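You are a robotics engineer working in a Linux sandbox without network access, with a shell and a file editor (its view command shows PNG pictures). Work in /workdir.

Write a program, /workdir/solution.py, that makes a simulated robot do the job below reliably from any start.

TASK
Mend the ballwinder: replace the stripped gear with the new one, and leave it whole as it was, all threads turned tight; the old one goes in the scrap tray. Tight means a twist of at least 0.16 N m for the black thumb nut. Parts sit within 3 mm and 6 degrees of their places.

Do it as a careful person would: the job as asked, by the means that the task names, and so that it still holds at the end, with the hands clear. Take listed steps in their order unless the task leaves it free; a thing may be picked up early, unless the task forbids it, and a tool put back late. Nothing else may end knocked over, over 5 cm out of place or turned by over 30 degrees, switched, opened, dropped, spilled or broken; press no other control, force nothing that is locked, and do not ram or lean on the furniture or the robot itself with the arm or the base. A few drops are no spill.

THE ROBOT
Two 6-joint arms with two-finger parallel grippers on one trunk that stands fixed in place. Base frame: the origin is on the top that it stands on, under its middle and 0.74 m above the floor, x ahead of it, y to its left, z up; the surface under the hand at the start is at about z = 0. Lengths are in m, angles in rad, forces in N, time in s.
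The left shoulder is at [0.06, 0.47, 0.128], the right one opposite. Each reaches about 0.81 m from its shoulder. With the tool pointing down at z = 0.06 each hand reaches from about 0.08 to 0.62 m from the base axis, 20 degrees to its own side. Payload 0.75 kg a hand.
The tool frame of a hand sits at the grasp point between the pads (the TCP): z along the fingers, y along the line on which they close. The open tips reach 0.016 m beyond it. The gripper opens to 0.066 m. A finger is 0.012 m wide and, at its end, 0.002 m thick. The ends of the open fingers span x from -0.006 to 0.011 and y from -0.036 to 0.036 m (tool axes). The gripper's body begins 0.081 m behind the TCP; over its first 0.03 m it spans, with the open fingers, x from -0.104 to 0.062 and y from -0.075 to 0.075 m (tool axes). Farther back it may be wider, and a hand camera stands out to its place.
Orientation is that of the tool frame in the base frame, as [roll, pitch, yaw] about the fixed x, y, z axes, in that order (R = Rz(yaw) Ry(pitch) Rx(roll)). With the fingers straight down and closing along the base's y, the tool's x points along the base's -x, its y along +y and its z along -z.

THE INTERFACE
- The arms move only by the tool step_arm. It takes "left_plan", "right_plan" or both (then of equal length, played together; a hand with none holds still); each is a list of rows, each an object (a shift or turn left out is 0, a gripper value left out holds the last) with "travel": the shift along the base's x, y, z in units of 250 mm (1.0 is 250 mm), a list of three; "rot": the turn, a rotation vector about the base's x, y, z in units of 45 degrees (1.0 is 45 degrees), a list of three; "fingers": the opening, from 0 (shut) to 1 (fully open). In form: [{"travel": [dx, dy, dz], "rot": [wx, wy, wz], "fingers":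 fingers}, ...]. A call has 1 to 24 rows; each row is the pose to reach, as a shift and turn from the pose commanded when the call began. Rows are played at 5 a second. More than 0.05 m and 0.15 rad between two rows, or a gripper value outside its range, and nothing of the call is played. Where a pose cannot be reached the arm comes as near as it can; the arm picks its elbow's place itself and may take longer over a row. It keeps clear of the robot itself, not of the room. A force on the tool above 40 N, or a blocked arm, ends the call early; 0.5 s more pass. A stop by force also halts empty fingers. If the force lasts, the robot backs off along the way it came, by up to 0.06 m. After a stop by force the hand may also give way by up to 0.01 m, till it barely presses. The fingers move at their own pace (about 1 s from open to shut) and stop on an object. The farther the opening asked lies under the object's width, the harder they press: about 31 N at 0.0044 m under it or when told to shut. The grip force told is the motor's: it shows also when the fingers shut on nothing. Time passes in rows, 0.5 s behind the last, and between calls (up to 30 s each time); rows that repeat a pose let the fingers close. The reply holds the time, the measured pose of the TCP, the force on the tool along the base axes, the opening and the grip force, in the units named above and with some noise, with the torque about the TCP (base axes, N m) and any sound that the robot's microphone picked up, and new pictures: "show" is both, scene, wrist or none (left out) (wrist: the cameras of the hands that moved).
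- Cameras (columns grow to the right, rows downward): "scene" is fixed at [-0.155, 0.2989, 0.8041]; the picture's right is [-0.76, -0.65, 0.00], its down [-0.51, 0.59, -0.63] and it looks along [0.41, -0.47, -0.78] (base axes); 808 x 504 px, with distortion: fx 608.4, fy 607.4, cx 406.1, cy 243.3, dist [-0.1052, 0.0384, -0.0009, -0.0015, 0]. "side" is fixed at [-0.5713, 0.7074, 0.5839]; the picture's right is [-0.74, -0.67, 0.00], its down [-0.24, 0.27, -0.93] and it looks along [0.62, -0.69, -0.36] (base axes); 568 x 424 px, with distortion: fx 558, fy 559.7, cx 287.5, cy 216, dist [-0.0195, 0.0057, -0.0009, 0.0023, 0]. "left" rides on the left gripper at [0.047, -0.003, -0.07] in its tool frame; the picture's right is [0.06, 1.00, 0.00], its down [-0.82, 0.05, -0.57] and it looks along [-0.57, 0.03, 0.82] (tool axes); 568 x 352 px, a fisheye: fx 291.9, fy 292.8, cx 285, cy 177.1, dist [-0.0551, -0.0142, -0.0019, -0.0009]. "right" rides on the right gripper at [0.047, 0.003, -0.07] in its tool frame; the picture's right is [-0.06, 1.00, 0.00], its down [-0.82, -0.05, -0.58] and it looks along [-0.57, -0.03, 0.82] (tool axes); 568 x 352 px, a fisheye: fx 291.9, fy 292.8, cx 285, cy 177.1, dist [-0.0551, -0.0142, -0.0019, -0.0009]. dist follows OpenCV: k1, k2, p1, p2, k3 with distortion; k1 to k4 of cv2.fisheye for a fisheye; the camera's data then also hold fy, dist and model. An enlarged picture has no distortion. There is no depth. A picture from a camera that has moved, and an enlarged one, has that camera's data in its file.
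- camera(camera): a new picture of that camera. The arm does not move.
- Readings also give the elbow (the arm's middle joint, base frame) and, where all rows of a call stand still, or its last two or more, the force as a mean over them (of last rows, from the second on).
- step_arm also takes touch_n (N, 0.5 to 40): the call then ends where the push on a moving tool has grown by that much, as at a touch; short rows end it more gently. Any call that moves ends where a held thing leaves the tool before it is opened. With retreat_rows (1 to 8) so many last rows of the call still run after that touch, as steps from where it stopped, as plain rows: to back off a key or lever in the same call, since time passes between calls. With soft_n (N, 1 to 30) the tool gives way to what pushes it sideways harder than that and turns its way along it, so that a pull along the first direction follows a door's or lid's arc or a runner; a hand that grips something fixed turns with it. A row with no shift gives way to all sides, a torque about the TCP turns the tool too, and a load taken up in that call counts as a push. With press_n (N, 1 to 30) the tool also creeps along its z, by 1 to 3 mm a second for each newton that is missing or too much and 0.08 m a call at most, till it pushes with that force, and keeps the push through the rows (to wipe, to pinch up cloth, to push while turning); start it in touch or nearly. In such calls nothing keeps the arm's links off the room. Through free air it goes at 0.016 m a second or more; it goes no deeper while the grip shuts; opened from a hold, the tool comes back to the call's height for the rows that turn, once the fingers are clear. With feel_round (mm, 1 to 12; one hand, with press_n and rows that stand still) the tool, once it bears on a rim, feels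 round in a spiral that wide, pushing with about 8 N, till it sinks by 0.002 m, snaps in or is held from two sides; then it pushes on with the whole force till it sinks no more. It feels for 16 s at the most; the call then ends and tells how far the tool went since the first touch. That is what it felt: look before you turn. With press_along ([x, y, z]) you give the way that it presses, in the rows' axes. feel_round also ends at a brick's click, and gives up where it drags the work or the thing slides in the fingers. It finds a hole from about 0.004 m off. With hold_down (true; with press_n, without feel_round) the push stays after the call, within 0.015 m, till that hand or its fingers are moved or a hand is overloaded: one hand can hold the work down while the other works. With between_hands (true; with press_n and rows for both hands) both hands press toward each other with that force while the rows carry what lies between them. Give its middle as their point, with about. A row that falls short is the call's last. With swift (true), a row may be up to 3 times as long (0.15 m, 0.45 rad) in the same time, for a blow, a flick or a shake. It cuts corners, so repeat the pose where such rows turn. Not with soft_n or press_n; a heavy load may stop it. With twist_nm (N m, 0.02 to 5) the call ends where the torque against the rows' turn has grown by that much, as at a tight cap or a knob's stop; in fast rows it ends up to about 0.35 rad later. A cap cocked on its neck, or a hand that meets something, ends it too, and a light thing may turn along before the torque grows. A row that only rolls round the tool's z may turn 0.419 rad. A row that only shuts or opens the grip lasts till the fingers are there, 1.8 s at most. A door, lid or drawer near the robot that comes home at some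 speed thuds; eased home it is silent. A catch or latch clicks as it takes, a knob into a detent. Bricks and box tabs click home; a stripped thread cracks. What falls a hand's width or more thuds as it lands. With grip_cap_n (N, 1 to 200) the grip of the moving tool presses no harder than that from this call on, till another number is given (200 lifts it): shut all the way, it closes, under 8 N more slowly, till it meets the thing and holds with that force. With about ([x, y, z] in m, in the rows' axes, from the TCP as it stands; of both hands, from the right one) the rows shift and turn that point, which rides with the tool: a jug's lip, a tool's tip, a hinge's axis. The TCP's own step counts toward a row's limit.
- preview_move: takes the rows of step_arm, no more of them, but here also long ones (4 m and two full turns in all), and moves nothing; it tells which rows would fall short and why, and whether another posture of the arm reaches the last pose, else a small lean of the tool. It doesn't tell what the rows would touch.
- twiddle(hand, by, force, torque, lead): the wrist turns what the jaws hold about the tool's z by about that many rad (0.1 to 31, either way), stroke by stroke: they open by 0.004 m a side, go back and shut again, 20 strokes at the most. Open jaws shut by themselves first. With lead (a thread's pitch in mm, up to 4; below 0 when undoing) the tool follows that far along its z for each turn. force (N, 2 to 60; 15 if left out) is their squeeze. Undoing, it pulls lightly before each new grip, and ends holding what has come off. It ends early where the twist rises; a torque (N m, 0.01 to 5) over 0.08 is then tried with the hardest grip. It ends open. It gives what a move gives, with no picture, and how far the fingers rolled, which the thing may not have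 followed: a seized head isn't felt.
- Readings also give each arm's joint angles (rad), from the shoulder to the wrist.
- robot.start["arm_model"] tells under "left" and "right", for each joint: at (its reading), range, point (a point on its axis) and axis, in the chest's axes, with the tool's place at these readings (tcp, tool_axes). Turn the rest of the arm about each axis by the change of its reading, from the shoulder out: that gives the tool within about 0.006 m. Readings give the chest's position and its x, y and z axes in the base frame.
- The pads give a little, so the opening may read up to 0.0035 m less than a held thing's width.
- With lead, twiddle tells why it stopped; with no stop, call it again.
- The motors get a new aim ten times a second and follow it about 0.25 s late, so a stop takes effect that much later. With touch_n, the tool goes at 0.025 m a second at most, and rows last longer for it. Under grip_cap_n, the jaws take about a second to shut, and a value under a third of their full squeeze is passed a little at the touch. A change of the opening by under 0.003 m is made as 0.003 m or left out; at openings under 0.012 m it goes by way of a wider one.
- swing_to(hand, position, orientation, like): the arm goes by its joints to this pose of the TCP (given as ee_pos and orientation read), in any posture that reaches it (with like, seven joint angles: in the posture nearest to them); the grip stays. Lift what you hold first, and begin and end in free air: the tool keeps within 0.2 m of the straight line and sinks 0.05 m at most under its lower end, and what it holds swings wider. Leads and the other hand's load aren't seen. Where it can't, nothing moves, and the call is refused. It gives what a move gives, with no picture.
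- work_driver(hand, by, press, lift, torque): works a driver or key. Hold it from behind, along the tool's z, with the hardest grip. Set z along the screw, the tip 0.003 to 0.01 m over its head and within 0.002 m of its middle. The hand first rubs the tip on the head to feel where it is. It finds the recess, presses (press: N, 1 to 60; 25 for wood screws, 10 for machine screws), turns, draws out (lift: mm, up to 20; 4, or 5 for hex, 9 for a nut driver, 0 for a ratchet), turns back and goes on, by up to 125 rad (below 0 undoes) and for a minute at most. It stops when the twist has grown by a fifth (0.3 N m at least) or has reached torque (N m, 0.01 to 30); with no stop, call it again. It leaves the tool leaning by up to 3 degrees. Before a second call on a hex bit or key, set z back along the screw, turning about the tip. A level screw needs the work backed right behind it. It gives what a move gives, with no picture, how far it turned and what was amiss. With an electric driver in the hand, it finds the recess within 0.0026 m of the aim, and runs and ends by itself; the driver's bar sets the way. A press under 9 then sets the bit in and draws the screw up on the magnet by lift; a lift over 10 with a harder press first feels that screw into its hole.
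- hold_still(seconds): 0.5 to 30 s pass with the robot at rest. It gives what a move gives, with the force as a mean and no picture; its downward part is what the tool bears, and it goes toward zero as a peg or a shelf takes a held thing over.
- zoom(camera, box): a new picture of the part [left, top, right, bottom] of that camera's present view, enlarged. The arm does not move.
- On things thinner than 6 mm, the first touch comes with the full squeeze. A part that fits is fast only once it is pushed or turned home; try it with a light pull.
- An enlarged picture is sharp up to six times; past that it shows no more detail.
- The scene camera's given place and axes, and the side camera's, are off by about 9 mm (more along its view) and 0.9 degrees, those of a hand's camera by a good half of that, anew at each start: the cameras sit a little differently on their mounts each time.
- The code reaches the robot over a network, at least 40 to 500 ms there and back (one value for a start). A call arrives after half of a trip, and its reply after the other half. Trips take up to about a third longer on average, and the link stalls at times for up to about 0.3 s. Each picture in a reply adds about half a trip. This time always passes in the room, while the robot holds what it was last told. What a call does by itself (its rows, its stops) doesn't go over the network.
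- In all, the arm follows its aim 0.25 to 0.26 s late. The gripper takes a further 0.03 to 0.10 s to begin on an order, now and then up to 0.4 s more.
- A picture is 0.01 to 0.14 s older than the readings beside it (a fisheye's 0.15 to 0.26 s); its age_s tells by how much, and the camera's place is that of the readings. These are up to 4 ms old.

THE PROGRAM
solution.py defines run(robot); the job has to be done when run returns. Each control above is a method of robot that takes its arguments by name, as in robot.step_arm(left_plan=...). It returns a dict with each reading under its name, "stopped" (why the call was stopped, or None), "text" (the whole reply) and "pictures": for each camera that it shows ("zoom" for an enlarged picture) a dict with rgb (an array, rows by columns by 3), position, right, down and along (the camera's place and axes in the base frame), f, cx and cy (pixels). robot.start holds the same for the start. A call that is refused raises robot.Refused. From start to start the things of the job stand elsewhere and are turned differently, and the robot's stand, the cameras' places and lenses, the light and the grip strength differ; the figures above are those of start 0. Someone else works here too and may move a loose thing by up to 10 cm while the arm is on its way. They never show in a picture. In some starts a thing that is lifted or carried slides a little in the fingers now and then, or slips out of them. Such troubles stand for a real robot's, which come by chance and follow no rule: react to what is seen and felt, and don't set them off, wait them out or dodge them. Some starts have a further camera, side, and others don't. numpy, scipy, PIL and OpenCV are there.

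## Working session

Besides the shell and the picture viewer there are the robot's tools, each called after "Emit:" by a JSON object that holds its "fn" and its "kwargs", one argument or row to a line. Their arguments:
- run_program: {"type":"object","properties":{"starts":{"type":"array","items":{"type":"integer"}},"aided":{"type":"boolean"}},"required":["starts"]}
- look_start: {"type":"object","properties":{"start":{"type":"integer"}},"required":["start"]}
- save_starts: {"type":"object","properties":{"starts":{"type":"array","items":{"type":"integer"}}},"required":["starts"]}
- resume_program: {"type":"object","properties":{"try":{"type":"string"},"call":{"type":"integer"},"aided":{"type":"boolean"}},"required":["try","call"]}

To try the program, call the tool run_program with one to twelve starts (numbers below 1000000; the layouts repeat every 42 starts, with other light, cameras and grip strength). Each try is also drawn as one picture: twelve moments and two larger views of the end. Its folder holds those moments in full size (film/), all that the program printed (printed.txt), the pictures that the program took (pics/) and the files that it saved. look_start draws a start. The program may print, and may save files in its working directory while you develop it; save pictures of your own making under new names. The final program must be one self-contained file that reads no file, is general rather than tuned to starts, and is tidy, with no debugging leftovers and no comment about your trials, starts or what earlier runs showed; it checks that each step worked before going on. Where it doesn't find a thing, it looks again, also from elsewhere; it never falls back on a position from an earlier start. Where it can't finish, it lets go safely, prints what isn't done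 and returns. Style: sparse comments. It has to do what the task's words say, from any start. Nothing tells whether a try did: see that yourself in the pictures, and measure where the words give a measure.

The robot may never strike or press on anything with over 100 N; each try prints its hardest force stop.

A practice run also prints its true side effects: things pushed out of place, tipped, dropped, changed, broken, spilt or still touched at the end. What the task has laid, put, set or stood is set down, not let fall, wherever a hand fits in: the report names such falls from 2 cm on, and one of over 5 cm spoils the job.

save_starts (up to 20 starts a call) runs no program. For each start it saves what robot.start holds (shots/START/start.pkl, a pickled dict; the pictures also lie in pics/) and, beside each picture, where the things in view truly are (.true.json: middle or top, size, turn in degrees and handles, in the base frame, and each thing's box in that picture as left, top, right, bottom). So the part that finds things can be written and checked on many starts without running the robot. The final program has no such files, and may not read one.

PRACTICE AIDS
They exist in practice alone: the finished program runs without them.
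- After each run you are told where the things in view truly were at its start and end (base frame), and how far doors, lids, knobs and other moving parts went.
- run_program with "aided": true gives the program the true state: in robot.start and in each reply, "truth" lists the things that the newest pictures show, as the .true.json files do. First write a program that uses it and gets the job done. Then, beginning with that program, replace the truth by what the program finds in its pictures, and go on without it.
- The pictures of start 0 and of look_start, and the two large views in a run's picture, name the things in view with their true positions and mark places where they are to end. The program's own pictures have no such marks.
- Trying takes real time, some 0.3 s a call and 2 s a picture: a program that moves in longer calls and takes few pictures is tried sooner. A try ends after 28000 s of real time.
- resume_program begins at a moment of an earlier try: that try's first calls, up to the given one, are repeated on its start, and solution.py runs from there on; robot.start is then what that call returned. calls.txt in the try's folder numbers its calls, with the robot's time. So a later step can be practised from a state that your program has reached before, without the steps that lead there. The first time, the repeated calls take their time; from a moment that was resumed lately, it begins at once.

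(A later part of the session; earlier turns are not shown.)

```bash
cd /workdir && cat src/f_job.py src/devlog.py dev/drive.py dev/tr.sh dev/ov.py
```

```text
from e_bench import *  # BUILD


# ---------------------------------------------------------------- the job

THREAD = 6 * MM
TIGHT = 0.3
SEARCH = [(0, 0), (0, 0)] + [(r * np.cos(2.4 * i), r * np.sin(2.4 * i)) for i, r in enumerate(np.linspace(0.8, 2.2, 10))]


def tool_at(p, yaw):
    return down(p, yaw) @ pose((-PAD, 0, -TIP))


class Job(Bench):
    def steps(self):
        first, second = self.nuts
        return [("survey the table", self.begin),
                ("take off the cone", lambda: self.remove(self.far, self.cone, self.pull_cone)),
                ("take off the nut by the cone", lambda: self.remove(self.far, second, self.unscrew)),
                ("take off the crank", lambda: self.remove(self.near, self.crank, self.pull_crank)),
                ("take off the nut by the crank", lambda: self.remove(self.near, first, self.unscrew)),
                ("take off the bridge", lambda: self.remove(self.near, self.bridge, self.lift_off)),
                ("scrap the stripped gear", lambda: self.remove(self.far, self.old, self.lift_off)),
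                ("fit the new gear", lambda: self.refit(self.new, self.let_seat)),
                ("fit the bridge", lambda: self.refit(self.bridge, self.let_seat)),
                ("tighten the nut by the crank", lambda: self.refit(first, self.screw_down)),
                ("tighten the nut by the cone", lambda: self.refit(second, self.screw_down)),
                ("fit the crank", lambda: self.refit(self.crank, self.press_home)),
                ("fit the cone", lambda: self.refit(self.cone, self.press_home))]

    def begin(self):
        self.survey()
        self.near, self.far = sorted(self.hands, key=lambda h: h.reach(self.nuts[0].pose) - h.reach(self.nuts[1].pose))
        self.outward = np.sign(self.winder.pose[0, 1])

    def leeway(self, part):
        yaw = {self.crank: 8, self.bridge: 4, self.new: 6, self.tray: 6}.get(part, 0.1)
        if part.parent is None:
            return sigmas([7, 7, 2.5], [0.5, 0.5, yaw])
        if part.parent is not self.winder:
            return sigmas([3, 0.5, 3], [1.2, 5, yaw])
        if part in (self.cone, self.crank):
            return sigmas([1, 1, 3], [1.5, 1.5, yaw])
        return sigmas([0.6, 0.6, 3], [0.7, 0.7, 0.4 if part is self.bridge else yaw])

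    def height(self, part):
        """How far the part is above its seat."""
        return part.pose[2, 3] - part.home[2, 3]

    def reach_for(self, hand, part, headings=None):
        """Bring the open fingers round a part."""
        opening = min(part.width + 20 * MM, OPEN)
        turns = np.array(headings or part.headings or range(0, 360, 15)) * DEG
        over = min(part.top - part.tips, 24 * MM) + 8 * MM
        at = lambda turn: tool_at(apply(part.pose, (0, 0, part.tips)), yaw_of(part.pose) + turn)
        for _ in range(6):
            turn = turns[self.roomiest(hand, [at(t) for t in turns], opening, part)]
            self.travel(hand, raised(at(turn), over + 0.025), opening)
            for height, across, tries in ((over, 2, 2), (0, 1.5, 2), (0, 0.8, 5)):
                if part.parent:
                    self.locate(self.look_at_winder(hand), part, self.leeway(part))
                elif not self.locate(self.look(hand), part, self.leeway(part)):
                    hand.go(raised(at(turn), over + 0.09), opening=OPEN)
                    self.find(part, [self.look(hand)])
                    break
                hand.settle(raised(at(turn), height), across * MM, 2 * across * MM, 1.2 * across * DEG, tries)
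            else:
                trace(self, "hand", hand, "round")  # DEV
                return
        raise Trouble(f"the {part.name} keeps getting away")

    def grip(self, hand, part, force=200):
        hand.shut(force)
        trace(self, "hand", hand, "shut")  # DEV
        if abs(hand.opening - part.width) > 4 * MM:
            raise Slipped

    def take(self, hand, part):
        part.place(part.pose, hand)
        part.local[1, 3] = 0
        hand.held = part

    def check_hold(self, hand, part, sight):
        if not any(self.locate(sight, part, wider * self.leeway(part)) for wider in (1, 3)):
            trace(self, "HOLD UNSEEN")  # DEV

    def draw_up(self, hand, part, most, steer=0.5):
        """Lift the gripped part off its pins; false if it holds against a pull of most newtons."""
        start, way = hand.pose, part.entry - self.height(part) + 4 * MM
        for _ in range(25):
            miss = gap(hand.pose, start)
            trace(self, "hand", hand, "up")  # DEV
            if -miss[2] > way:
                break
            if hand.force[2] < -most:
                return False
            hand.go(moved(hand.pose, np.r_[steer * miss[:2], 3.5 * MM, steer / 2 * miss[3:]]))
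        self.take(hand, part)
        part.local = inv(start) @ hand.pose @ part.local
        part.local[1, 3] = 0
        hand.go(raised(hand.pose, 0.012), 0.05)
        return True

    def pull_against(self, hand, part, headings, holder, spot, facing, lean):
        """Pull a part off its shaft while the other hand's shut tips hold the winder down."""
        down_on = lambda: (self.winder.pose @ pose(np.array(spot) * MM, (0, lean * DEG, 0))
                           @ tool_at((0, 0, 0), facing * self.outward * DEG))
        self.travel(holder, raised(down_on(), 0.03), 0.03)
        self.look_at_winder(holder)
        holder.shut()
        holder.settle(raised(down_on(), 0.008), 1.5 * MM, 3 * MM, 2 * DEG, 4)
        holder.go(raised(down_on(), -1 * MM), 0.02)
        self.reach_for(hand, part, headings)
        self.grip(hand, part)
        for _ in range(2):
            holder.push(8)
            trace(self, "hand", holder, "push")  # DEV
        free = self.draw_up(hand, part, 35, 0)
        holder.push(-16)
        holder.go(raised(holder.pose, 0.025), 0.06)
        self.travel(holder, self.resting(holder))
        if not free:
            raise Trouble(f"the {part.name} won't come off")

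    def pull_cone(self, hand, part):
        self.pull_against(hand, part, [45 * self.outward], self.near, (-47, 0, 70), 150, -28)

    def pull_crank(self, hand, part):
        self.pull_against(hand, part, None, self.far, (66, 0, 45), 30, 28)

    def sweep(self, hand, nut):
        """The widest range of the wrist's roll that is free at this nut."""
        p = apply(nut.pose, (0, 0, nut.tips))
        rolls = np.arange(-2.8, 2.81, 0.1)
        posts = np.r_[POLE, self.leaflet]
        free = [clearance([tool_at(p, hand.bearing(p) + r)], hand.balls(0.034), posts) > 0.02 for r in rolls]
        spans = [(a, b) for i, a in enumerate(rolls) for j, b in enumerate(rolls) if i < j < i + 44 and all(free[i:j + 1])]
        if not spans:
            raise Trouble(f"there is no room to turn the {nut.name}")
        return max(spans, key=lambda s: s[1] - s[0] - 0.01 * abs(s[0] + s[1]))

    def wind_to(self, hand, nut, roll, across=1.2 * MM):
        """Open round the nut, roll the wrist back and centre the fingers again."""
        opening = nut.width + 11 * MM
        turn = roll - hand.roll(hand.pose)
        hand.spin(np.linspace(0, turn, int(abs(turn) / 0.44) + 2), opening)
        self.locate(self.look_at_winder(hand), nut, sigmas([0.2, 0.2, 1.5], 0.3))
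        z = max(nut.local[2, 3], nut.home[2, 3])
        nut.local = raised(nut.home, z - nut.home[2, 3])
        reply = hand.reply
        hand.settle(tool_at(apply(nut.pose, (0, 0, nut.tips)), heading(hand.pose)), across, 2 * MM, 1 * DEG, 4)
        if hand.reply is not reply:
            hand.relax()
        trace(self, "hand", hand, "wound h=%.1f" % (self.height(nut) / MM))  # DEV

    def unscrew(self, hand, nut):
        self.make_room(hand)
        low, high = self.sweep(hand, nut)
        self.reach_for(hand, nut, [(hand.bearing(nut.pose[:3, 3]) + np.clip(0, low, high) - yaw_of(nut.pose)) / DEG])
        hand.relax()
        self.wind_to(hand, nut, low, 0.8 * MM)
        self.grip(hand, nut)
        hand.spin(np.linspace(0, 1, 6))
        turned = 1.0
        while turned < 14 * 2 * np.pi:
            self.wind_to(hand, nut, low)
            hand.spin(np.linspace(0, high - low, 11), 0, grip_cap_n=15)
            turned += high - low
            if turned > (THREAD / PITCH + 0.4) * 2 * np.pi:
                self.wind_to(hand, nut, np.clip(0, low, high), 0.8 * MM)
                self.grip(hand, nut)
                start = hand.pose
                if self.draw_up(hand, nut, 10):
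                    return
                hand.open(nut.width + 11 * MM)
                hand.go(start)
        raise Trouble(f"the {nut.name} won't come off")

    def lift_off(self, hand, part):
        self.make_room(hand)
        self.reach_for(hand, part, [0, 180])
        self.grip(hand, part)
        if not self.draw_up(hand, part, 16):
            raise Trouble(f"the {part.name} won't come off")

    def remove(self, hand, part, loosen):
        loosen(hand, part)
        self.check_hold(hand, part, self.look(hand))
        if part is self.crank:
            place = lambda: self.winder.pose @ flat(-151 * MM, 33 * MM * self.outward, 0, np.pi / 2)
        elif part is self.old:
            place = lambda: flat(*self.tray.pose[:2, 3], 4 * MM)
        else:
            T = self.free_place(hand, part, {self.cone: 0.045, self.bridge: 0.025}.get(part, 0.035))
            place = lambda: T
        place = self.carry(hand, part, place, 0.04)
        self.check_hold(hand, part, self.look(hand))
        hand.settle(raised(place() @ inv(part.local), 0.012), 2 * MM, 3 * MM, 2 * DEG, 3)
        self.lower(hand, part, place, 3 * MM, -5 * MM)
        self.release(hand, part, None)

    def carry(self, hand, part, place, over):
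        """Bring the held part above a place; a round one is turned to suit the hand."""
        turns = spins(1 if part.headings else 24)
        turn = turns[self.roomiest(hand, [place() @ T @ inv(part.local) for T in turns], part.width + 12 * MM)]
        self.travel(hand, raised(place() @ turn @ inv(part.local), over))
        return lambda: place() @ turn

    def lower(self, hand, part, place, step, floor, gate=None):
        """Sink in steps, keeping over the place, till the part rests on something or reaches the floor given."""
        heights = []
        for _ in range(45):
            miss = gap(part.pose, place())
            trace(self, "  sink", fg(-miss), f(hand.force))  # DEV
            waiting = gate is not None and 1.5 * MM < -miss[2] - gate < 4.5 * MM and norm(miss[:2]) > 0.7 * MM
            heights += [] if waiting else [-miss[2]]
            back = round(6 * MM / step) + 1
            if -miss[2] < floor or hand.force[2] > 13 or (len(heights) > back and heights[-back] - heights[-1] < 1.5 * MM):
                break
            shift = np.r_[np.clip(0.6 * miss[:2], -MM, MM), 0 if waiting else -step, 0.3 * miss[3:]]
            hand.go(moved(part.pose, shift) @ inv(part.local))

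    def release(self, hand, part, parent):
        part.place(part.pose, parent)
        hand.push(-np.clip(hand.force[2], 0, 40))
        hand.open(part.width + 12 * MM)
        seen = self.locate(self.look(hand), part, self.leeway(part))
        hand.go(raised(hand.pose, part.top - part.tips + 0.015), 0.06)
        return seen

    def pick_up(self, part):
        hand = min(self.hands, key=lambda h: h.reach(part.pose) + 0.3 * h.reach(self.winder.pose @ part.home))
        self.make_room(hand)
        self.reach_for(hand, part)
        self.grip(hand, part)
        self.take(hand, part)
        hand.go(raised(hand.pose, 0.02), 0.05)
        self.check_hold(hand, part, self.look(hand))
        return hand

    def thread_on(self, hand, part):
        """Lower the held part over its pins, trying a little aside where it lands on them."""
        seat = self.carry(hand, part, lambda: self.winder.pose @ part.home, part.entry + 0.022)
        for offset in SEARCH:
            aim = lambda: pose(np.r_[offset, 0] * MM) @ seat()
            for height, across in ((12, 1.5), (8, 0.8)):
                self.check_hold(hand, part, self.look_at_winder(hand))
                hand.settle(raised(aim(), part.entry + height * MM) @ inv(part.local), across * MM, 2.5 * MM, across * 0.6 * DEG, 4)
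            self.lower(hand, part, aim, 1.5 * MM, -3 * MM, part.entry)
            self.check_hold(hand, part, self.look(hand))
            trace(self, "LANDED", fg(gap(seat(), part.pose)))  # DEV
            if self.height(part) < part.entry - 3 * MM:
                return
            hand.push(-np.clip(hand.force[2], 0, 40))
            hand.go(raised(hand.pose, 0.014), 0.03)
        raise Trouble(f"the {part.name} won't go on")

    def refit(self, part, fasten):
        hand = self.pick_up(part)
        self.thread_on(hand, part)
        fasten(hand, part)

    def let_seat(self, hand, part):
        self.release(hand, part, self.winder)

    def screw_down(self, hand, nut):
        pass

    def press_home(self, hand, part):
        pass
import numpy as np, pickle, time
from a_geom import *
f=lambda v:'['+' '.join('%.1f'%x for x in np.ravel(v))+']'
fg=lambda d:f(np.array(d)/([MM]*3+[DEG]*3))
NAMES={'base':'ballwinder base','tray':'scrap tray','cone':'winding cone','crank':'ballwinder crank','bridge':'bridge plate','nut by the crank':'black thumb nut','nut by the cone':'black thumb nut'}
MID={'cone':(0,0,.045),'crank':(0,-.0207,.024),'bridge':(0,0,.003),'tray':(0,0,.0125),'nut by the crank':(0,0,.0073),'nut by the cone':(0,0,.0073)}
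T0=time.time()
def truerel(b,part,T):
    tr=b.robot.truth;B=tr.get('ballwinder base');c=tr.get(NAMES.get(part.name,part.name))
    if not B or not c: return ''
    B=B[0];mine=apply(inv(b.winder.pose)@T,MID.get(part.name,(0,0,.01)));Wt=inv(flat(*B['centre'][:2],0,B['yaw']*DEG))
    t=min(c,key=lambda t:norm(apply(Wt,t['centre'])-mine))
    return 'true-est %s tilt %s'%(f((apply(Wt,t['centre'])-mine)/MM).replace('.0',''),t['tilt'])
def trace(b,tag,*a):
    if tag=='look':
        h,s,*a=a;a=[h.name[0]]+a
        with open('looks.pkl','ab') as o: pickle.dump(dict(n=b.robot.n,hand=h.name,camera=s.camera,mount=h.mount,opening=h.opening,W=b.winder.pose,q=h.q,reading=h.reading,parts={p.name:p.pose for p in b.others()},fitted=[p.name for p in b.fitted()],V=[(cv2.imencode('.jpg',v.rgb.astype(np.uint8),[1,93])[1],v.f,v.centre,v.dist) for v in s.views]),o)
    if tag in('locate','spot'):
        p,T,*a=a;a=[p.name,fg(gap(p.pose,T)) if p.local is not None else f(T[:3,3]/MM),*a,truerel(b,p,T)]
        with open('looks.pkl','ab') as o: pickle.dump(dict(n=b.robot.n,part=p.name,pose=T),o)
    if tag=='hand':
        h,*a=a;a=[*a,h.name[0],'tip',f(apply(inv(b.winder.pose)@h.pose,(.0025,0,.016))*1e3),'ax',f(h.pose[:2,2]/DEG),'roll %.1f'%h.roll(h.pose),'F',f(h.force),'Tz %.2f op %.1f'%(h.torque[2],h.opening*1e3)]
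    with open('trace.txt','a') as o: print(b.robot.n,tag,*a,file=o)
class Tap:
    def __init__(s,robot,n=0): s.r=robot;s.n=n;s.start=robot.start;s.Refused=robot.Refused;s.truth={};s.t=0
    def __getstate__(s): return dict(n=s.n,truth=s.truth,t=s.t)
    def __getattr__(s,k):
        if k.startswith('__') or k=='r': raise AttributeError(k)
        def call(**a):
            s.n+=1;r=getattr(s.r,k)(**a);new={};s.t=r.get('t',s.t)
            for t in r.get('truth') or []:
                if 'centre' in t: new.setdefault(t['name'],[]).append(t)
            s.truth.update(new)
            ex=[l for l in r['text'].split('\n') if l and not l.startswith(('left_','right_','chest','t:','taken','left joints','right joints','stops so far')) and 'times; it' not in l]
            if ex and k!='preview_move':
                with open('trace.txt','a') as o: print(s.n,'!!',k,' / '.join(ex)[:230].replace('; the commanded pose is now the measured one',''),file=o)
            return r
        return call
import sys; sys.path.insert(0,'/workdir/src')
import traceback,glob,shutil,os
from f_job import *
def drive(robot,resume=None,stop=None,first=None,extra=None):
    t0=time.time()
    if resume:
        path,=glob.glob('/workdir/runs/%s/state_%s_*.pkl'%resume);job=pickle.load(open(path,'rb'));k=resume[1];job.robot.r=robot;job.robot.Refused=robot.Refused;job.robot.start=robot.start
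        for p,q in zip(job.parts,make_parts()): p.__dict__.update({a:b for a,b in q.__dict__.items() if a not in('parent','local')})
    else: job=Job(Tap(robot));k=0
    try:
        if first: first(job)
        for i,(name,step) in enumerate(job.steps()):
            if i<k: continue
            if i>k: pickle.dump(job,open('state_%d_%d.pkl'%(i,job.robot.n),'wb'))
            if i==stop: break
            trace(job,'=====',i,name,'t=%.0f real=%.0f'%(job.robot.t,time.time()-t0));step()
        else: print('ALL DONE')
        if extra: extra(job)
    except Exception as e:
        trace(job,'FAILED',traceback.format_exc()[-700:]);print('FAILED in',i,name,repr(e)[:200])
    print('real %.0f'%(time.time()-t0))
#!/bin/bash
# usage: tr.sh RUN from to [grep -v pattern]
awk -v a=$2 -v b=$3 '$2=="====="{k=$3} k>=a&&k<=b' /workdir/runs/$1/trace.txt | grep -vE "${4:-^$}" | sed 's/nut by the crank/nutA/;s/nut by the cone/nutB/;s/-0\.0/0/g;s/\b0\.0\b/0/g;s/\b0\././g'
import sys; sys.path.insert(0,'/workdir/src');sys.path.insert(0,'/workdir/dev')
from f_job import *
from draw import draw,mont
def mk(t):
    rgb,f,c,d=t
    return View(dict(rgb=cv2.imdecode(rgb,1),f=f[0],fy=f[1],cx=c[0],cy=c[1],dist=d,model='fisheye' if d is not None and len(d)==4 else None,position=(0,0,0),right=(1,0,0),down=(0,1,0),along=(0,0,1)))
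def looks(run):
    out={}
    with open(f'/workdir/runs/{run}/looks.pkl','rb') as o:
        try:
            while 1:
                l=pickle.load(o)
                if 'V' in l: out[l['n']]=l
                elif l['n'] in out: out[l['n']]['parts'][l['part']]=l['pose']
        except EOFError: return out
if __name__=='__main__':
    L=looks(sys.argv[1]);P={p.name:p for p in make_parts()};ims=[]
    if len(sys.argv)<3: print(list(L));sys.exit()
    for a in sys.argv[2:]:
        l=L[int(a.rstrip('zr'))];v=mk(l['V']['z' in a])
        ims.append(draw(v,[] if 'r' in a else [(P[k].shape,inv(l['camera'])@T) for k,T in l['parts'].items() if k in P],[(fingers(l['opening']),inv(l['mount']),.0015)],s=1 if len(sys.argv)>6 else 1.3,text=a))
    mont(ims,3 if len(ims)>4 else 2,'/workdir/dev/a.png')
```

```bash
cd /workdir && cat solution.py && cat src/a_geom.py src/b_view.py
```

```text
import sys; sys.path.insert(0,'/workdir/dev')
from drive import *
def extra(j):
    h=j.far;W=j.winder.pose;y=yaw_of(W);h.open(OPEN)
    def at(p,hd): j.travel(h,tool_at(p,hd));j.look(h)
    for part,z in ((j.old,.025),(j.new,.025),(j.new,.004),(j.nuts[1],.02)):
        p=part.pose[:3,3]+(0,0,z)
        for r in (0,-1.5): at(p,h.bearing(p)+r)
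    for x,hd in ((60,180),(20,180),(20,120),(60,90),(0,90),(-50,90),(0,230)): at(apply(W,(x*MM,0,.075)),y+hd*DEG)
    for x in (-40,50): at(apply(j.bridge.pose,(x*MM,-.01,.04)),y+110*DEG)
def run(robot): drive(robot,('022_start0',7),stop=7,extra=extra)
import cv2
import numpy as np
from scipy.optimize import least_squares
from scipy.spatial import ConvexHull
from scipy.spatial.transform import Rotation

MM = 1e-3
DEG = np.pi / 180


# ---------------------------------------------------------------- poses

def pose(p=(0, 0, 0), w=(0, 0, 0)):
    T = np.eye(4)
    T[:3, :3] = cv2.Rodrigues(np.array(w, float))[0]
    T[:3, 3] = p
    return T


def inv(T):
    U = np.eye(4)
    U[:3, :3] = T[:3, :3].T
    U[:3, 3] = -T[:3, :3].T @ T[:3, 3]
    return U


def apply(T, P):
    return np.asarray(P) @ T[:3, :3].T + T[:3, 3]


def rotvec(R):
    return Rotation.from_matrix(R[:3, :3]).as_rotvec()


def gap(A, B):
    """Shift and turn, in outer axes, that lead from pose A to pose B."""
    return np.r_[B[:3, 3] - A[:3, 3], rotvec(B[:3, :3] @ A[:3, :3].T)]


def moved(T, d):
    U = pose(T[:3, 3] + d[:3], d[3:])
    U[:3, :3] = U[:3, :3] @ T[:3, :3]
    return U


def raised(T, dz):
    return pose((0, 0, dz)) @ T


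def flat(x, y, z=0.0, yaw=0.0):
    return pose((x, y, z), (0, 0, yaw))


def down(p, yaw, lean=0.0):
    """Tool pose with the fingers down, leaning toward yaw, where the camera looks too."""
    return flat(*p, yaw) @ pose(w=(0, np.pi - lean, 0))


def yaw_of(T):
    return np.arctan2(T[1, 0], T[0, 0])


def heading(T):
    return np.arctan2(-T[0, 1], T[1, 1])


def tilt_of(T):
    return np.arccos(np.clip(abs(T[2, 2]), 0, 1))


def wrap(a, period=2 * np.pi):
    return (a + period / 2) % period - period / 2


def norm(v):
    return float(np.linalg.norm(v))


def sigmas(mm, degrees):
    return np.r_[np.broadcast_to(mm, 3) * MM, np.broadcast_to(degrees, 3) * DEG]
from a_geom import *  # BUILD


# ---------------------------------------------------------------- pictures

class View:
    """A picture with its lens; points are given in the camera's frame."""

    def __init__(self, picture):
        self.rgb = picture["rgb"].astype(np.float32)
        self.f = np.array([picture["f"], picture.get("fy") or picture["f"]])
        self.centre = np.array([picture["cx"], picture["cy"]])
        self.dist = picture.get("dist")
        self.fisheye = picture.get("model") == "fisheye"
        self.stated = pose(picture["position"],
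                           rotvec(np.c_[picture["right"], picture["down"], picture["along"]]))
        lit = np.ones(self.rgb.shape[:2], np.uint8)
        if self.fisheye:
            v, u = np.indices(lit.shape)
            lit[np.hypot(u - self.centre[0], v - self.centre[1]) > 0.49 * lit.shape[1]] = 0
        lit = cv2.erode(lit, np.ones((5, 5), np.uint8), borderValue=0)
        self.maps = {"lit": lit.astype(np.float32)}

    def project(self, P):
        x, y, z = np.moveaxis(np.asarray(P, float), -1, 0)
        if self.fisheye:
            r = np.hypot(x, y) + 1e-12
            t = np.minimum(np.arctan2(r, z), 1.35)
            scale = t * np.polyval([*self.dist[::-1], 1], t * t) / r
            x, y = x * scale, y * scale
        else:
            z = np.maximum(z, 0.3 * np.hypot(x, y) + 1e-6)
            x, y = x / z, y / z
            if self.dist is not None:
                k1, k2, p1, p2, k3 = self.dist
                r2 = np.minimum(x * x + y * y, 1.2)
                scale = np.polyval([k3, k2, k1, 1], r2)
                x, y = (x * scale + 2 * p1 * x * y + p2 * (r2 + 2 * x * x),
                        y * scale + 2 * p2 * x * y + p1 * (r2 + 2 * y * y))
        return np.stack([x, y], -1) * self.f + self.centre

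    def map(self, name):
        if name not in self.maps:
            self.maps[name] = TONES[name](self).astype(np.float32)
        return self.maps[name]

    def edge_distances(self):
        """Distance to the nearest edge, for each of eight edge directions."""
        if "edges" not in self.maps:
            root = cv2.GaussianBlur(np.sqrt(self.rgb + 10), (0, 0), 0.9)
            gx, gy = (cv2.Sobel(root, cv2.CV_32F, *d) * 25 for d in ((1, 0), (0, 1)))
            channel = (gx * gx + gy * gy).argmax(-1)[..., None]
            gx, gy = (np.take_along_axis(g, channel, -1)[..., 0] for g in (gx, gy))
            edge = cv2.Canny(gx.astype(np.int16), gy.astype(np.int16), 30, 60, L2gradient=True) * self.maps["lit"] > 0
            angle = np.arctan2(gy, gx)
            self.maps["edges"] = np.array([
                cv2.distanceTransform(np.uint8(~edge | (abs(wrap(angle - k * np.pi / 8, np.pi)) > 0.4)),
                                      cv2.DIST_L2, 3) for k in range(8)])
        return self.maps["edges"]

    def sample(self, name, uv):
        return sample(self.map(name), uv)

    def shows(self, uv):
        return self.sample("lit", uv) > 0.99


def sample(image, uv):
    count = uv[..., 0].size
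    grid = np.zeros((-(-count // 1000) * 1000 or 1000, 2), np.float32)
    grid[:count] = uv.reshape(-1, 2)
    out = cv2.remap(image, grid.reshape(-1, 1000, 2), None, cv2.INTER_LINEAR, borderMode=cv2.BORDER_REPLICATE)
    return out.reshape(len(grid), -1)[:count].reshape(uv.shape[:-1] + image.shape[2:])


def ramp(x, zero, one):
    return np.clip((x - zero) / (one - zero), 0, 1)


def ratio(view, i, j):
    return view.map("log")[..., i] - view.map("log")[..., j]


def lightness(view):
    """Logarithm of each channel against the green of the table's wood."""
    wood = view.map("wood") > 0.5
    return view.map("log") - np.median(view.map("log")[wood | ~wood.any(), 1])


TONES = {
    "tone": lambda v: cv2.GaussianBlur(v.rgb, (0, 0), 0.7),
    "log": lambda v: np.log(v.map("tone") + 8),
    "dark": lambda v: -np.log(v.map("tone").max(-1) + 15),
    "red": lambda v: ramp(ratio(v, 0, 1) - ratio(v, 1, 2), 0.45, 0.7),
    "yellow": lambda v: ramp(ratio(v, 1, 2) - ratio(v, 0, 1), 0.45, 0.75) * ramp(ratio(v, 0, 1), 0.0, 0.1),
    "green": lambda v: ramp(ratio(v, 1, 0), 0.0, 0.2) * ramp(ratio(v, 1, 2), -0.25, -0.1),
    "blue": lambda v: ramp(ratio(v, 2, 0), 0.25, 0.5) * ramp(ratio(v, 2, 1), 0.1, 0.3),
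    "wood": lambda v: ramp(ratio(v, 0, 1), 0.17, 0.27) * (1 - v.map("red")) * (1 - v.map("yellow")),
    "plain": lambda v: (1 - ramp(ratio(v, 0, 1), 0.17, 0.27)) * (1 - v.map("green")) * (1 - v.map("blue")),
    "pale": lambda v: v.map("plain") * ramp(lightness(v)[..., 1], -0.3, 0.1),
    "black": lambda v: ramp(lightness(v).max(-1), -0.1, -0.45) * (1 - v.map("green")) * (1 - v.map("blue")),
}


# ---------------------------------------------------------------- shapes

class Shape:
    """Convex solids and their edges; sizes are given in mm."""

    def __init__(self, step=1.5):
        self.step = step
        self.points, self.tangents = np.zeros((0, 3)), np.zeros((0, 3))
        self.solids, self.drums = [], []

    def add(self, P, tangent):
        self.points = np.r_[self.points, P * MM]
        self.tangents = np.r_[self.tangents, np.broadcast_to(tangent, P.shape)]
        return self

    def spread(self, length):
        n = max(int(length / self.step + 0.37), 2)
        return (np.arange(n)[:, None] + 0.5) / n

    def line(self, *corners):
        for a, b in zip(np.array(corners[:-1], float), np.array(corners[1:], float)):
            self.add(a + (b - a) * self.spread(norm(b - a)), (b - a) / norm(b - a))
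        return self

    def ring(self, z, r, x=0, y=0):
        t = 2 * np.pi * self.spread(max(2 * np.pi * r, 24 * self.step))
        return self.add(np.c_[x + r * np.cos(t), y + r * np.sin(t), z + 0 * t],
                        np.c_[-np.sin(t), np.cos(t), 0 * t])

    def solid(self, corners):
        corners = np.array(corners, float) * MM
        planes = np.unique(ConvexHull(corners).equations.round(6), axis=0)
        self.solids.append((corners, planes))
        return self

    def box(self, x0, x1, y0, y1, z0, z1):
        loop = [(x0, y0), (x1, y0), (x1, y1), (x0, y1), (x0, y0)]
        for z in (z0, z1):
            self.line(*[(*c, z) for c in loop])
        for c in loop[:4]:
            self.line((*c, z0), (*c, z1))
        return self.solid([(*c, z) for c in loop[:4] for z in (z0, z1)])

    def drum(self, z0, z1, r0, r1=None, x=0, y=0, rims=(0, 1)):
        ends = (z0, r0), (z1, r1 or r0)
        for i in rims:
            self.ring(*ends[i], x, y)
        t = self.spread(z1 - z0)
        self.drums.append((np.array([x, y]) * MM, (ends[0] + np.subtract(*ends[::-1]) * t) * MM,
                           (ends[1][1] - r0) / (z1 - z0)))
        turn = np.arange(20) * np.pi / 10
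        return self.solid([(x + r * np.cos(a), y + r * np.sin(a), z) for z, r in ends for a in turn])

    def edges(self, eye):
        """Edge points and their directions, with the drums' outlines as seen from eye."""
        points, tangents = [self.points], [self.tangents]
        for centre, zr, slope in self.drums:
            d = eye[:2] - centre
            cosine = (zr[0, 1] + slope * (eye[2] - zr[0, 0])) / (norm(d) + 1e-9)
            if abs(cosine) < 0.95:
                for a in np.arctan2(d[1], d[0]) + np.array([-1, 1]) * np.arccos(cosine):
                    u = np.array([np.cos(a), np.sin(a)])
                    points.append(np.c_[centre + zr[:, 1:] * u, zr[:, 0]])
                    tangents.append(np.tile([*slope * u, 1], (len(zr), 1)))
        return np.vstack(points), np.vstack(tangents)

    def hides(self, eye, P, grow):
        hidden = np.zeros(len(P), bool)
        for _, planes in self.solids:
            start = planes[:, :3] @ eye + planes[:, 3] - grow
            rate = (P - eye) @ planes[:, :3].T + 1e-15
            t = -start / rate
            enter = np.where(rate < 0, t, 0).max(1, initial=0)
            hidden |= enter < np.where(rate > 0, t, 1).min(1, initial=1)
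        return hidden


def visible_edges(shape, T, screens):
    """The edges of a shape at T (camera frame) that neither it nor the screens hide."""
    eye = inv(T)[:3, 3]
    P, D = shape.edges(eye)
    seen = ~shape.hides(eye, P, -0.15 * MM)
    P, D = P[seen], D[seen]
    for screen, S, grow in screens:
        S = inv(S)
        seen = ~screen.hides(S[:3, 3], apply(S @ T, P), grow)
        P, D = P[seen], D[seen]
    return P, D


def edge_pixels(view, T, P, D):
    uv = view.project(apply(T, P))
    along = view.project(apply(T, P + 0.2 * MM * D)) - uv
    along /= np.linalg.norm(along, axis=-1, keepdims=True) + 1e-12
    return uv, along[..., ::-1] * (1, -1)


def find_edges(view, uv, normal, reach, least=0.35):
    """Offset along each normal to the best edge within reach, and its weight."""
    steps = np.arange(-reach - 1.5, reach + 1.6, 0.5)
    across = uv[:, None] + steps[:, None] * normal[:, None]
    side = normal[:, None, ::-1] * (1, -1)
    profile = sum(view.sample("tone", across + k * side) for k in (-1, 0, 1)) / 3
    profile /= 2 * np.sqrt(profile.mean((1, 2), keepdims=True) + 10)
    g = np.linalg.norm(profile[:, 4:] - profile[:, :-4], axis=-1) * view.shows(across[:, 2:-2])
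    before, here, after = g[:, :-2], g[:, 1:-1], g[:, 2:]
    offsets = steps[3:-3]
    peaks = np.where((here >= before) & (here > after) & (here > least), here, 0)
    best = (np.sqrt(peaks) * np.exp(-(offsets / reach) ** 2)).argmax(1)
    a, b, c, peak = (m[np.arange(len(uv)), best] for m in (before, here, after, peaks))
    fine = np.clip(0.25 * (a - c) / np.minimum(a - 2 * b + c, -1e-6), -0.25, 0.25)
    return offsets[best] + fine, np.clip(peak / (4 * least), 0, 1)


def firmness(sigma):
    return np.linalg.inv(sigma) if np.ndim(sigma) == 2 else np.diag(np.array(sigma, float) ** -2)


def seek(view, layout, sigma, screens=()):
    """Random search, ever finer, for the place where the shapes' edges meet the picture's."""
    rng = np.random.default_rng(0)
    x = np.zeros(len(sigma))
    items = layout(x)
    nudged = [layout(x + d) for d in np.eye(len(x)) * 1e-5]
    found = []
    for i, (shape, T) in enumerate(items):
        P, D = visible_edges(shape, T, [*screens, *[(s, S, 0.0) for s, S in items[:i] + items[i + 1:]]])
        uv, normal = edge_pixels(view, T, P, D)
        J = np.stack([view.project(apply(n[i][1], P)) - uv for n in nudged], -1) * 1e5
        seen = view.shows(uv)
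        found.append((uv[seen], normal[seen], J[seen]))
    uv, normal, J = (np.concatenate(m) for m in zip(*found))
    if len(uv) < 10:
        return x
    way = np.round(np.arctan2(normal[:, 1], normal[:, 0]) * 8 / np.pi).astype(int) % 8
    share = np.bincount(way)[way] ** -0.7
    used = rng.choice(len(uv), min(len(uv), 300), False, share / share.sum())
    uv, way, J = uv[used], way[used], J[used].reshape(-1, len(x))
    distances, prior, motion = view.edge_distances(), firmness(sigma), J.T @ J / len(uv)
    limit = np.array(distances.shape[:0:-1]) - 1
    spread = np.sqrt(np.trace(np.linalg.solve(prior, motion)))
    best = np.zeros((1, len(x)))
    for stage, scale in enumerate(np.geomspace(max(spread / 2.5, 1.5), 0.5, 7)):
        cover = np.linalg.inv(prior + motion / scale ** 2 if stage else prior / 1.5)
        tries = rng.multivariate_normal(0 * x, cover, 800 if stage else 2500, check_valid="ignore")
        tries = np.r_[best, tries + best[np.arange(len(tries)) % len(best)]]
        at = np.clip(np.rint(uv + (tries @ J.T).reshape(len(tries), -1, 2)), 0, limit).astype(int)
        cost = np.minimum(distances[way, at[..., 1], at[..., 0]] / (1.5 * scale + 1.5), 1).mean(1)
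        cost += 0.002 * ((tries @ prior) * tries).sum(1)
        best = tries[cost.argsort()[:max(60 >> stage, 8)]]
    return best[0]


def fit(views, layout, x, sigma, screens=(), reaches=(4, 3, 2, 2)):
    """Fit x so that the shapes of layout(x) lie on the pictures' edges.

    Gives x, its covariance, and the share of edge points matched in the worst direction.
    """
    x = np.array(x, float)
    prior = firmness(sigma)
    for reach in reaches:
        items = layout(x)
        nudged = [layout(x + d) for d in np.eye(len(x)) * 1e-5]
        rows = [np.zeros((0, len(x) + 4))]
        for i, (shape, T) in enumerate(items):
            others = [(s, S, 0.0) for s, S in items[:i] + items[i + 1:]]
            all_P, all_D = visible_edges(shape, T, [*screens, *others])
            for view in views:
                uv, normal = edge_pixels(view, T, all_P, all_D)
                seen = view.shows(uv)
                if seen.any():
                    P, uv, normal = all_P[seen], uv[seen], normal[seen]
                    J = [((view.project(apply(n[i][1], P)) - uv) * normal).sum(1) * 1e5 for n in nudged]
                    offset, weight = find_edges(view, uv, normal, reach)
                    rows.append(np.c_[np.transpose(J), offset, weight, normal])
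        rows = np.vstack(rows)
        J, offset, weight, normal = rows[:, :-4], rows[:, -4], rows[:, -3], rows[:, -2:]
        step = np.zeros(len(x))
        for scale in np.geomspace(reach, max(reach / 5, 0.5), 6):
            w = 0.25 * weight / (1 + ((offset - J @ step) / scale) ** 2) ** 2
            H = J.T @ (J * w[:, None]) + prior
            step = np.linalg.solve(H, J.T @ (w * offset) - prior @ x)
        x += step
    matched = normal[(weight > 0) & (abs(offset - J @ step) < 1.0)]
    shares = np.linalg.eigvals(np.linalg.solve(normal.T @ normal + np.eye(2), matched.T @ matched))
    return x, np.linalg.inv(H), shares.real.min()


def outline(view, items, size=None, origin=(0, 0)):
    mask = np.zeros(size or view.rgb.shape[:2], np.uint8)
    for shape, T, *_ in items:
        for corners, _ in shape.solids:
            uv = view.project(apply(T, corners)) - origin
            cv2.fillConvexPoly(mask, cv2.convexHull(np.int32(uv * 16)), 1, shift=4)
    return mask


def grown(mask, pixels):
    return cv2.dilate(mask, cv2.getStructuringElement(cv2.MORPH_ELLIPSE, (2 * pixels + 1,) * 2))


CELL = 4 * MM
GRID = np.moveaxis(np.mgrid[-0.2:0.6:CELL, -0.52:0.52:CELL, 0:1][..., 0], 0, -1)


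class Sight:
    """Pictures from one place, and the shapes that stand in their way."""

    def __init__(self, views, camera, screens=()):
        self.views, self.view, self.camera, self.screens = views, views[0], camera, list(screens)

    def pixels(self, P):
        return self.view.project(apply(inv(self.camera), P))

    def hiding(self, parts):
        return self.screens + [(p.shape, inv(self.camera) @ p.pose, p.blur) for p in parts]

    def open_pixels(self, parts=()):
        return self.view.map("lit") * (1 - grown(outline(self.view, self.hiding(parts)), 2))

    def plan(self, tone):
        """A tone as it lies on the table."""
        return sample(self.view.map(tone) * self.open_pixels(), self.pixels(GRID))

    def colour(self, part, T, others=()):
        """How much of the part's outline at T has the part's colour."""
        inside = outline(self.view, [(part.shape, inv(self.camera) @ T)])
        inside = inside * self.open_pixels([p for p in others if p.pose[2, 3] > T[2, 3] + 3 * MM])
        return (inside * self.view.map(part.tone)).sum() / (inside.sum() + 1)

    def spot(self, part, rests, others, near=None, within=1.0):
        """Poses at which the part's outline encloses its colour, best first, with their contrast."""
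        known = self.open_pixels(others)
        image = (self.view.map(part.tone) - 0.5 * self.view.map("wood")) * known
        middle = np.mean([apply(T, part.middle) for T in rests], 0) * (0, 0, 1)
        plan = sample(image, self.pixels(GRID + middle))
        scale = part.width / CELL / 3
        blobs = cv2.GaussianBlur(plan, (0, 0), scale) - cv2.GaussianBlur(plan, (0, 0), 2.5 * scale)
        blobs *= cv2.GaussianBlur(np.maximum(plan, 0), (0, 0), scale)
        if near is not None:
            blobs *= np.linalg.norm(GRID[..., :2] - near[:2], axis=-1) < within
        blobs *= blobs == grown(blobs, int(3 * scale))
        found = []
        for cell in np.argsort(-blobs, None)[:min(6, (blobs > 0.02).sum())]:
            seed = GRID.reshape(-1, 3)[cell]
            tries = [pose((seed - apply(T, part.middle)) * (1, 1, 0)) @ T for T in rests]
            tries = sorted((self.slide(part, T, image, known) for T in tries), key=lambda m: -m[0])
            found += [self.slide(part, T, image, known) for _, T in tries[:4]]
        return sorted(found, key=lambda m: -m[0])

    def slide(self, part, T, image, known):
        uv = self.pixels(apply(T, part.corners))
        low, span = np.int32(uv.min(0)), np.int32(np.ptp(uv, axis=0)) + 2
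        rim, reach = int(2 + 0.15 * span.min()), int(0.6 * span.max())
        if span.max() > 600:
            return 0.0, T
        inside = outline(self.view, [(part.shape, inv(self.camera) @ T)], tuple(span[::-1] + 2 * rim), low - rim)
        shift = np.c_[np.eye(2), rim + reach - low]
        crops = [cv2.warpAffine(m, shift, (span + 2 * (rim + reach)).tolist()) for m in (image, known)]
        contrast = 0
        for sign, mask in ((1, inside), (-1, grown(inside, rim) - inside)):
            total, seen = (cv2.matchTemplate(m, np.float32(mask / max(mask.sum(), 1)), cv2.TM_CCORR) for m in crops)
            contrast += sign * total / np.maximum(seen, 0.7)
        _, best, _, at = cv2.minMaxLoc(contrast)
        here, *beside = self.pixels(apply(T, part.middle) + np.eye(3, k=-1) * MM)
        step = np.linalg.lstsq(np.transpose(beside - here), np.subtract(at, reach), rcond=None)[0] * MM
        return best, pose((*step, 0)) @ T

    def match(self, part, T, sigma, others, frame=None):
        """Refine a pose on the part's edges; sigma is in the axes of frame. Gives the score and the pose."""
        frame = T if frame is None else frame
        to_camera, local, screens = inv(self.camera) @ frame, inv(frame) @ T, self.hiding(others)
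        layout = lambda x: [(part.shape, to_camera @ pose(x[:3], x[3:]) @ local)]
        x, _, score = fit(self.views, layout, seek(self.view, layout, sigma, screens), sigma, screens)
        return score, frame @ pose(x[:3], x[3:]) @ local
```

```bash
cd /workdir && cat dev/draw.py dev/mont.py; ls runs; ls runs/023_start0 runs/022_start0; nproc; free -g
```

```text
import sys; sys.path.insert(0,'/workdir/src')
from b_view import *
def draw(view,items,screens=(),s=2,col=(0,255,255),im=None,text=None):
    if im is None: im=cv2.resize((255*(view.rgb[:,:,::-1]/255)**.8).astype(np.uint8),None,fx=s,fy=s,interpolation=cv2.INTER_CUBIC)
    for i,(sh,T) in enumerate(items):
        P,D=visible_edges(sh,T,[*screens,*[(a,b,0) for a,b in items[:i]+items[i+1:]]])
        for u in view.project(apply(T,P)):
            cv2.circle(im,tuple(int(v) for v in np.round(((u+.5)*s-.5))),1 if s>2 else 0,col,-1)
    if text: cv2.putText(im,text,(3,14),0,.5,(0,255,255),1)
    return im
def mont(ims,cols,out):
    H=max(i.shape[0] for i in ims);W=max(i.shape[1] for i in ims);M=np.zeros((-(-len(ims)//cols)*H,cols*W,3),np.uint8)
    for k,im in enumerate(ims): M[k//cols*H:k//cols*H+im.shape[0],k%cols*W:k%cols*W+im.shape[1]]=im
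    cv2.imwrite(out,M)
def bundle(obs,build,d,dsig,reaches=(4,3,2,2,2),tone='tone',least=.35):
    """obs: list of dict(views,x,sigma,layout(x,shapes),screens); build(d,o)->shapes. Schur fit of dims d."""
    d=np.array(d,float);d0=d.copy()
    for reach in reaches:
        S=np.diag(np.array(dsig,float)**-2.*np.ones(len(d)));b=S@(d0-d);keep=[];cache={};res=[]
        for o in obs:
            rows=[];x=o['x']
            for v in o['views']:
                k=getattr(v,'key',None)
                if k not in cache: cache[k]=[build(d+e,k) for e in np.r_[np.zeros((1,len(d))),np.eye(len(d))*1e-4]]
                shs=cache[k];items=o['layout'](x,shs[0]);nud=[o['layout'](x+e,shs[0]) for e in np.eye(len(x))*1e-5]
                for i,(sh,T) in enumerate(items):
                    eye=inv(T)[:3,3];PA,DA=sh.edges(eye);seen=~sh.hides(eye,PA,-.15*MM)
                    for sc,Q,g in [*o.get('screens',[]),*[(a,c,0) for a,c in items[:i]+items[i+1:]]]:
                        Q=inv(Q);seen&=~sc.hides(Q[:3,3],apply(Q@T,PA),g)
                    uv,n=edge_pixels(v,T,PA,DA);m=seen&v.shows(uv)
                    if not m.any(): continue
                    uv,n=uv[m],n[m]
                    J=[((v.project(apply(e[i][1],PA[m]))-uv)*n).sum(1)*1e5 for e in nud]
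                    for s2 in shs[1:]:
                        a,T2=o['layout'](x,s2)[i];P2=a.edges(eye)[0]
                        J.append(((v.project(apply(T2,P2[m]))-uv)*n).sum(1)*1e4 if len(P2)==len(PA) else np.zeros(m.sum()))
                    rows.append(np.c_[np.transpose(J),np.transpose(find_edges(v,tone,uv,n,reach,least))])
            R=np.vstack(rows);Jx,Jd,off,w=R[:,:len(x)],R[:,len(x):-2],R[:,-2],R[:,-1];res.append(off[w>0])
            w=.25*w/(1+(off/max(reach/2,1))**2)**2;pr=np.diag(np.array(o['sigma'])**-2.)
            A=Jx.T@(Jx*w[:,None])+pr;B=Jx.T@(Jd*w[:,None]);g=Jx.T@(w*off)+pr@(o.get('centre',x)-x);Ai=np.linalg.inv(A)
            S+=Jd.T@(Jd*w[:,None])-B.T@Ai@B;b+=Jd.T@(w*off)-B.T@Ai@g;keep.append((Ai,B,g))
        dd=np.linalg.solve(S,b);d+=dd
        for o,(Ai,B,g) in zip(obs,keep): o['x']=o['x']+Ai@(g-B@dd)
    print('median res',np.median(abs(np.concatenate(res))))
    return d,np.sqrt(np.diag(np.linalg.inv(S)))
import sys,cv2,numpy as np,os
# usage: mont.py out cols height files...
out,cols,H=sys.argv[1],int(sys.argv[2]),int(sys.argv[3]); ims=[]
for f in sys.argv[4:]:
    im=cv2.imread(f)
    if im is None: print('missing',f); continue
    s=H/im.shape[0]; im=cv2.resize(im,None,fx=s,fy=s,interpolation=cv2.INTER_AREA if s<1 else cv2.INTER_CUBIC)
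    cv2.putText(im,os.path.basename(f)[:-4],(3,14),0,.5,(0,255,255),1); ims.append(im)
W=max(i.shape[1] for i in ims); rows=(len(ims)+cols-1)//cols
M=np.zeros((rows*H,cols*W,3),np.uint8)
for k,im in enumerate(ims): M[k//cols*H:k//cols*H+im.shape[0],k%cols*W:k%cols*W+im.shape[1]]=im[:H]
cv2.imwrite(out,M)
004_start0
005_start0
005_start8
006_start0
007_start0
008_start0
009_start0
010_start0
011_start0
012_start0
013_start0
014_start0
015_start0
016_start0
017_start0
018_start0
019_start0
020_start0
021_start12
021_start22
021_start28
021_start3
021_start35
021_start5
022_start0
022_start22
023_start0
runs/022_start0:
calls.txt
film
film.png
looks.pkl
pics
printed.txt
solution.py
state_1_30.pkl
state_2_90.pkl
state_3_229.pkl
state_4_288.pkl
state_5_423.pkl
state_6_473.pkl
state_7_521.pkl
trace.txt

runs/023_start0:
calls.txt
film
film.png
looks.pkl
pics
printed.txt
solution.py
trace.txt
2
               total        used        free      shared  buff/cache   available
Mem:               3           0           3           0           0           3
Swap:              0           0           0
```

View /workdir/start0/pics/000_scene.png

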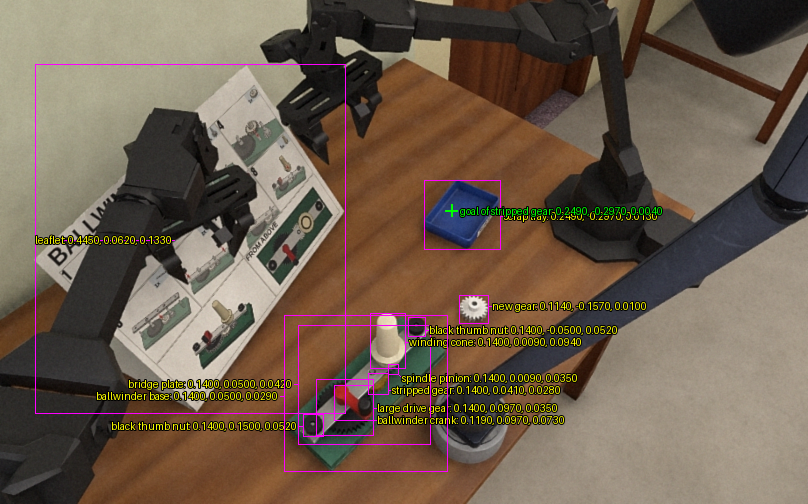

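```bash
cd /workdir && python dev/ov.py 023_start0 && python dev/ov.py 023_start0 567z 572z 577z 582z 587z 592z 597z 587 572 && cat runs/023_start0/trace.txt | cut -c1-200 | head -60
```

```text
[527, 532, 537, 542, 547, 552, 557, 562, 567, 572, 577, 582, 587, 592, 597, 602, 607]
522 route right [246.3 -292.5 59.9] roll 0.0 cost 0.000 z 0.060
527 look r no winder
527 route right [246.3 -295.9 59.9] roll -1.5 cost 0.000 z 0.061
532 look r no winder
532 route right [105.7 -155.9 40.9] roll 0.0 cost 0.000 z 0.059
537 look r [-0.3 -0.8 0.1 -0.2 0.0 0.0] [0.2 0.2 0.0] 0.61
537 route right [107.8 -158.5 40.9] roll -1.5 cost 0.000 z 0.041
542 look r no winder
542 route right [105.7 -155.9 19.9] roll 0.0 cost 0.020 z 0.059
547 look r [-0.2 0.0 0.1 -0.1 -0.0 0.0] [0.2 0.0 0.0] 0.71
547 route right [107.8 -158.5 19.9] roll -1.5 cost 0.022 z 0.040
552 look r no winder
552 route right [180.1 -121.7 37.9] roll 0.0 cost 0.069 z 0.078
557 look r [0.5 -0.3 0.5 -0.1 -0.2 0.1] [-0.0 0.3 -0.1] 0.80
557 route right [181.7 -124.7 37.9] roll -1.5 cost 0.070 z 0.108
562 look r no winder
562 route right [129.1 -16.1 91.0] roll 0.1 cost 0.000 z 0.091
567 look r [-0.4 1.8 -0.2 -0.1 -0.1 -0.0] [0.1 -1.2 -0.0] 0.71
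567 route right [130.2 23.9 91.0] roll 0.1 cost 0.030 z 0.091
572 look r [-0.2 -0.5 0.1 -0.1 -0.0 -0.0] [0.1 0.5 0.0] 0.73
572 route right [132.3 22.5 91.0] roll -0.9 cost 0.038 z 0.091
577 look r [0.5 0.6 -0.8 0.0 -0.1 0.0] [-0.2 -0.3 -0.0] 0.71
577 route right [131.6 -18.7 91.0] roll -1.4 cost 0.000 z 0.091
582 look r [0.1 0.1 -0.2 -0.1 -0.1 -0.0] [-0.1 -0.1 0.0] 0.78
582 route right [133.1 41.3 91.0] roll -1.5 cost 0.000 z 0.092
587 look r [-0.3 0.2 -0.6 -0.1 -0.2 -0.0] [0.0 -0.2 -0.0] 0.79
587 route right [134.4 91.3 91.0] roll -1.5 cost 0.350 z 0.092
592 look r [0.5 -0.0 -0.3 0.1 0.3 0.1] [-0.1 0.1 0.0] 0.74
592 route right [128.7 43.0 91.0] roll 1.0 cost 0.404 z 0.091
597 look r [-0.7 0.3 -0.8 -0.0 0.2 -0.0] [0.3 -0.1 0.0] 0.88
597 route right [218.6 111.8 53.2] roll -1.0 cost 0.507 z 0.079
598 !! step_arm right hand out of reach, approached as far as the arm can: row 10 (row 10: the arm is stretched; short by 0.004 m and 0.07 rad)
602 look r no winder
602 route right [216.0 21.9 53.7] roll -0.9 cost 0.428 z 0.054
607 look r [0.3 -0.1 -0.5 -0.0 0.3 -0.0] [-0.2 -0.0 0.0] 0.64
```

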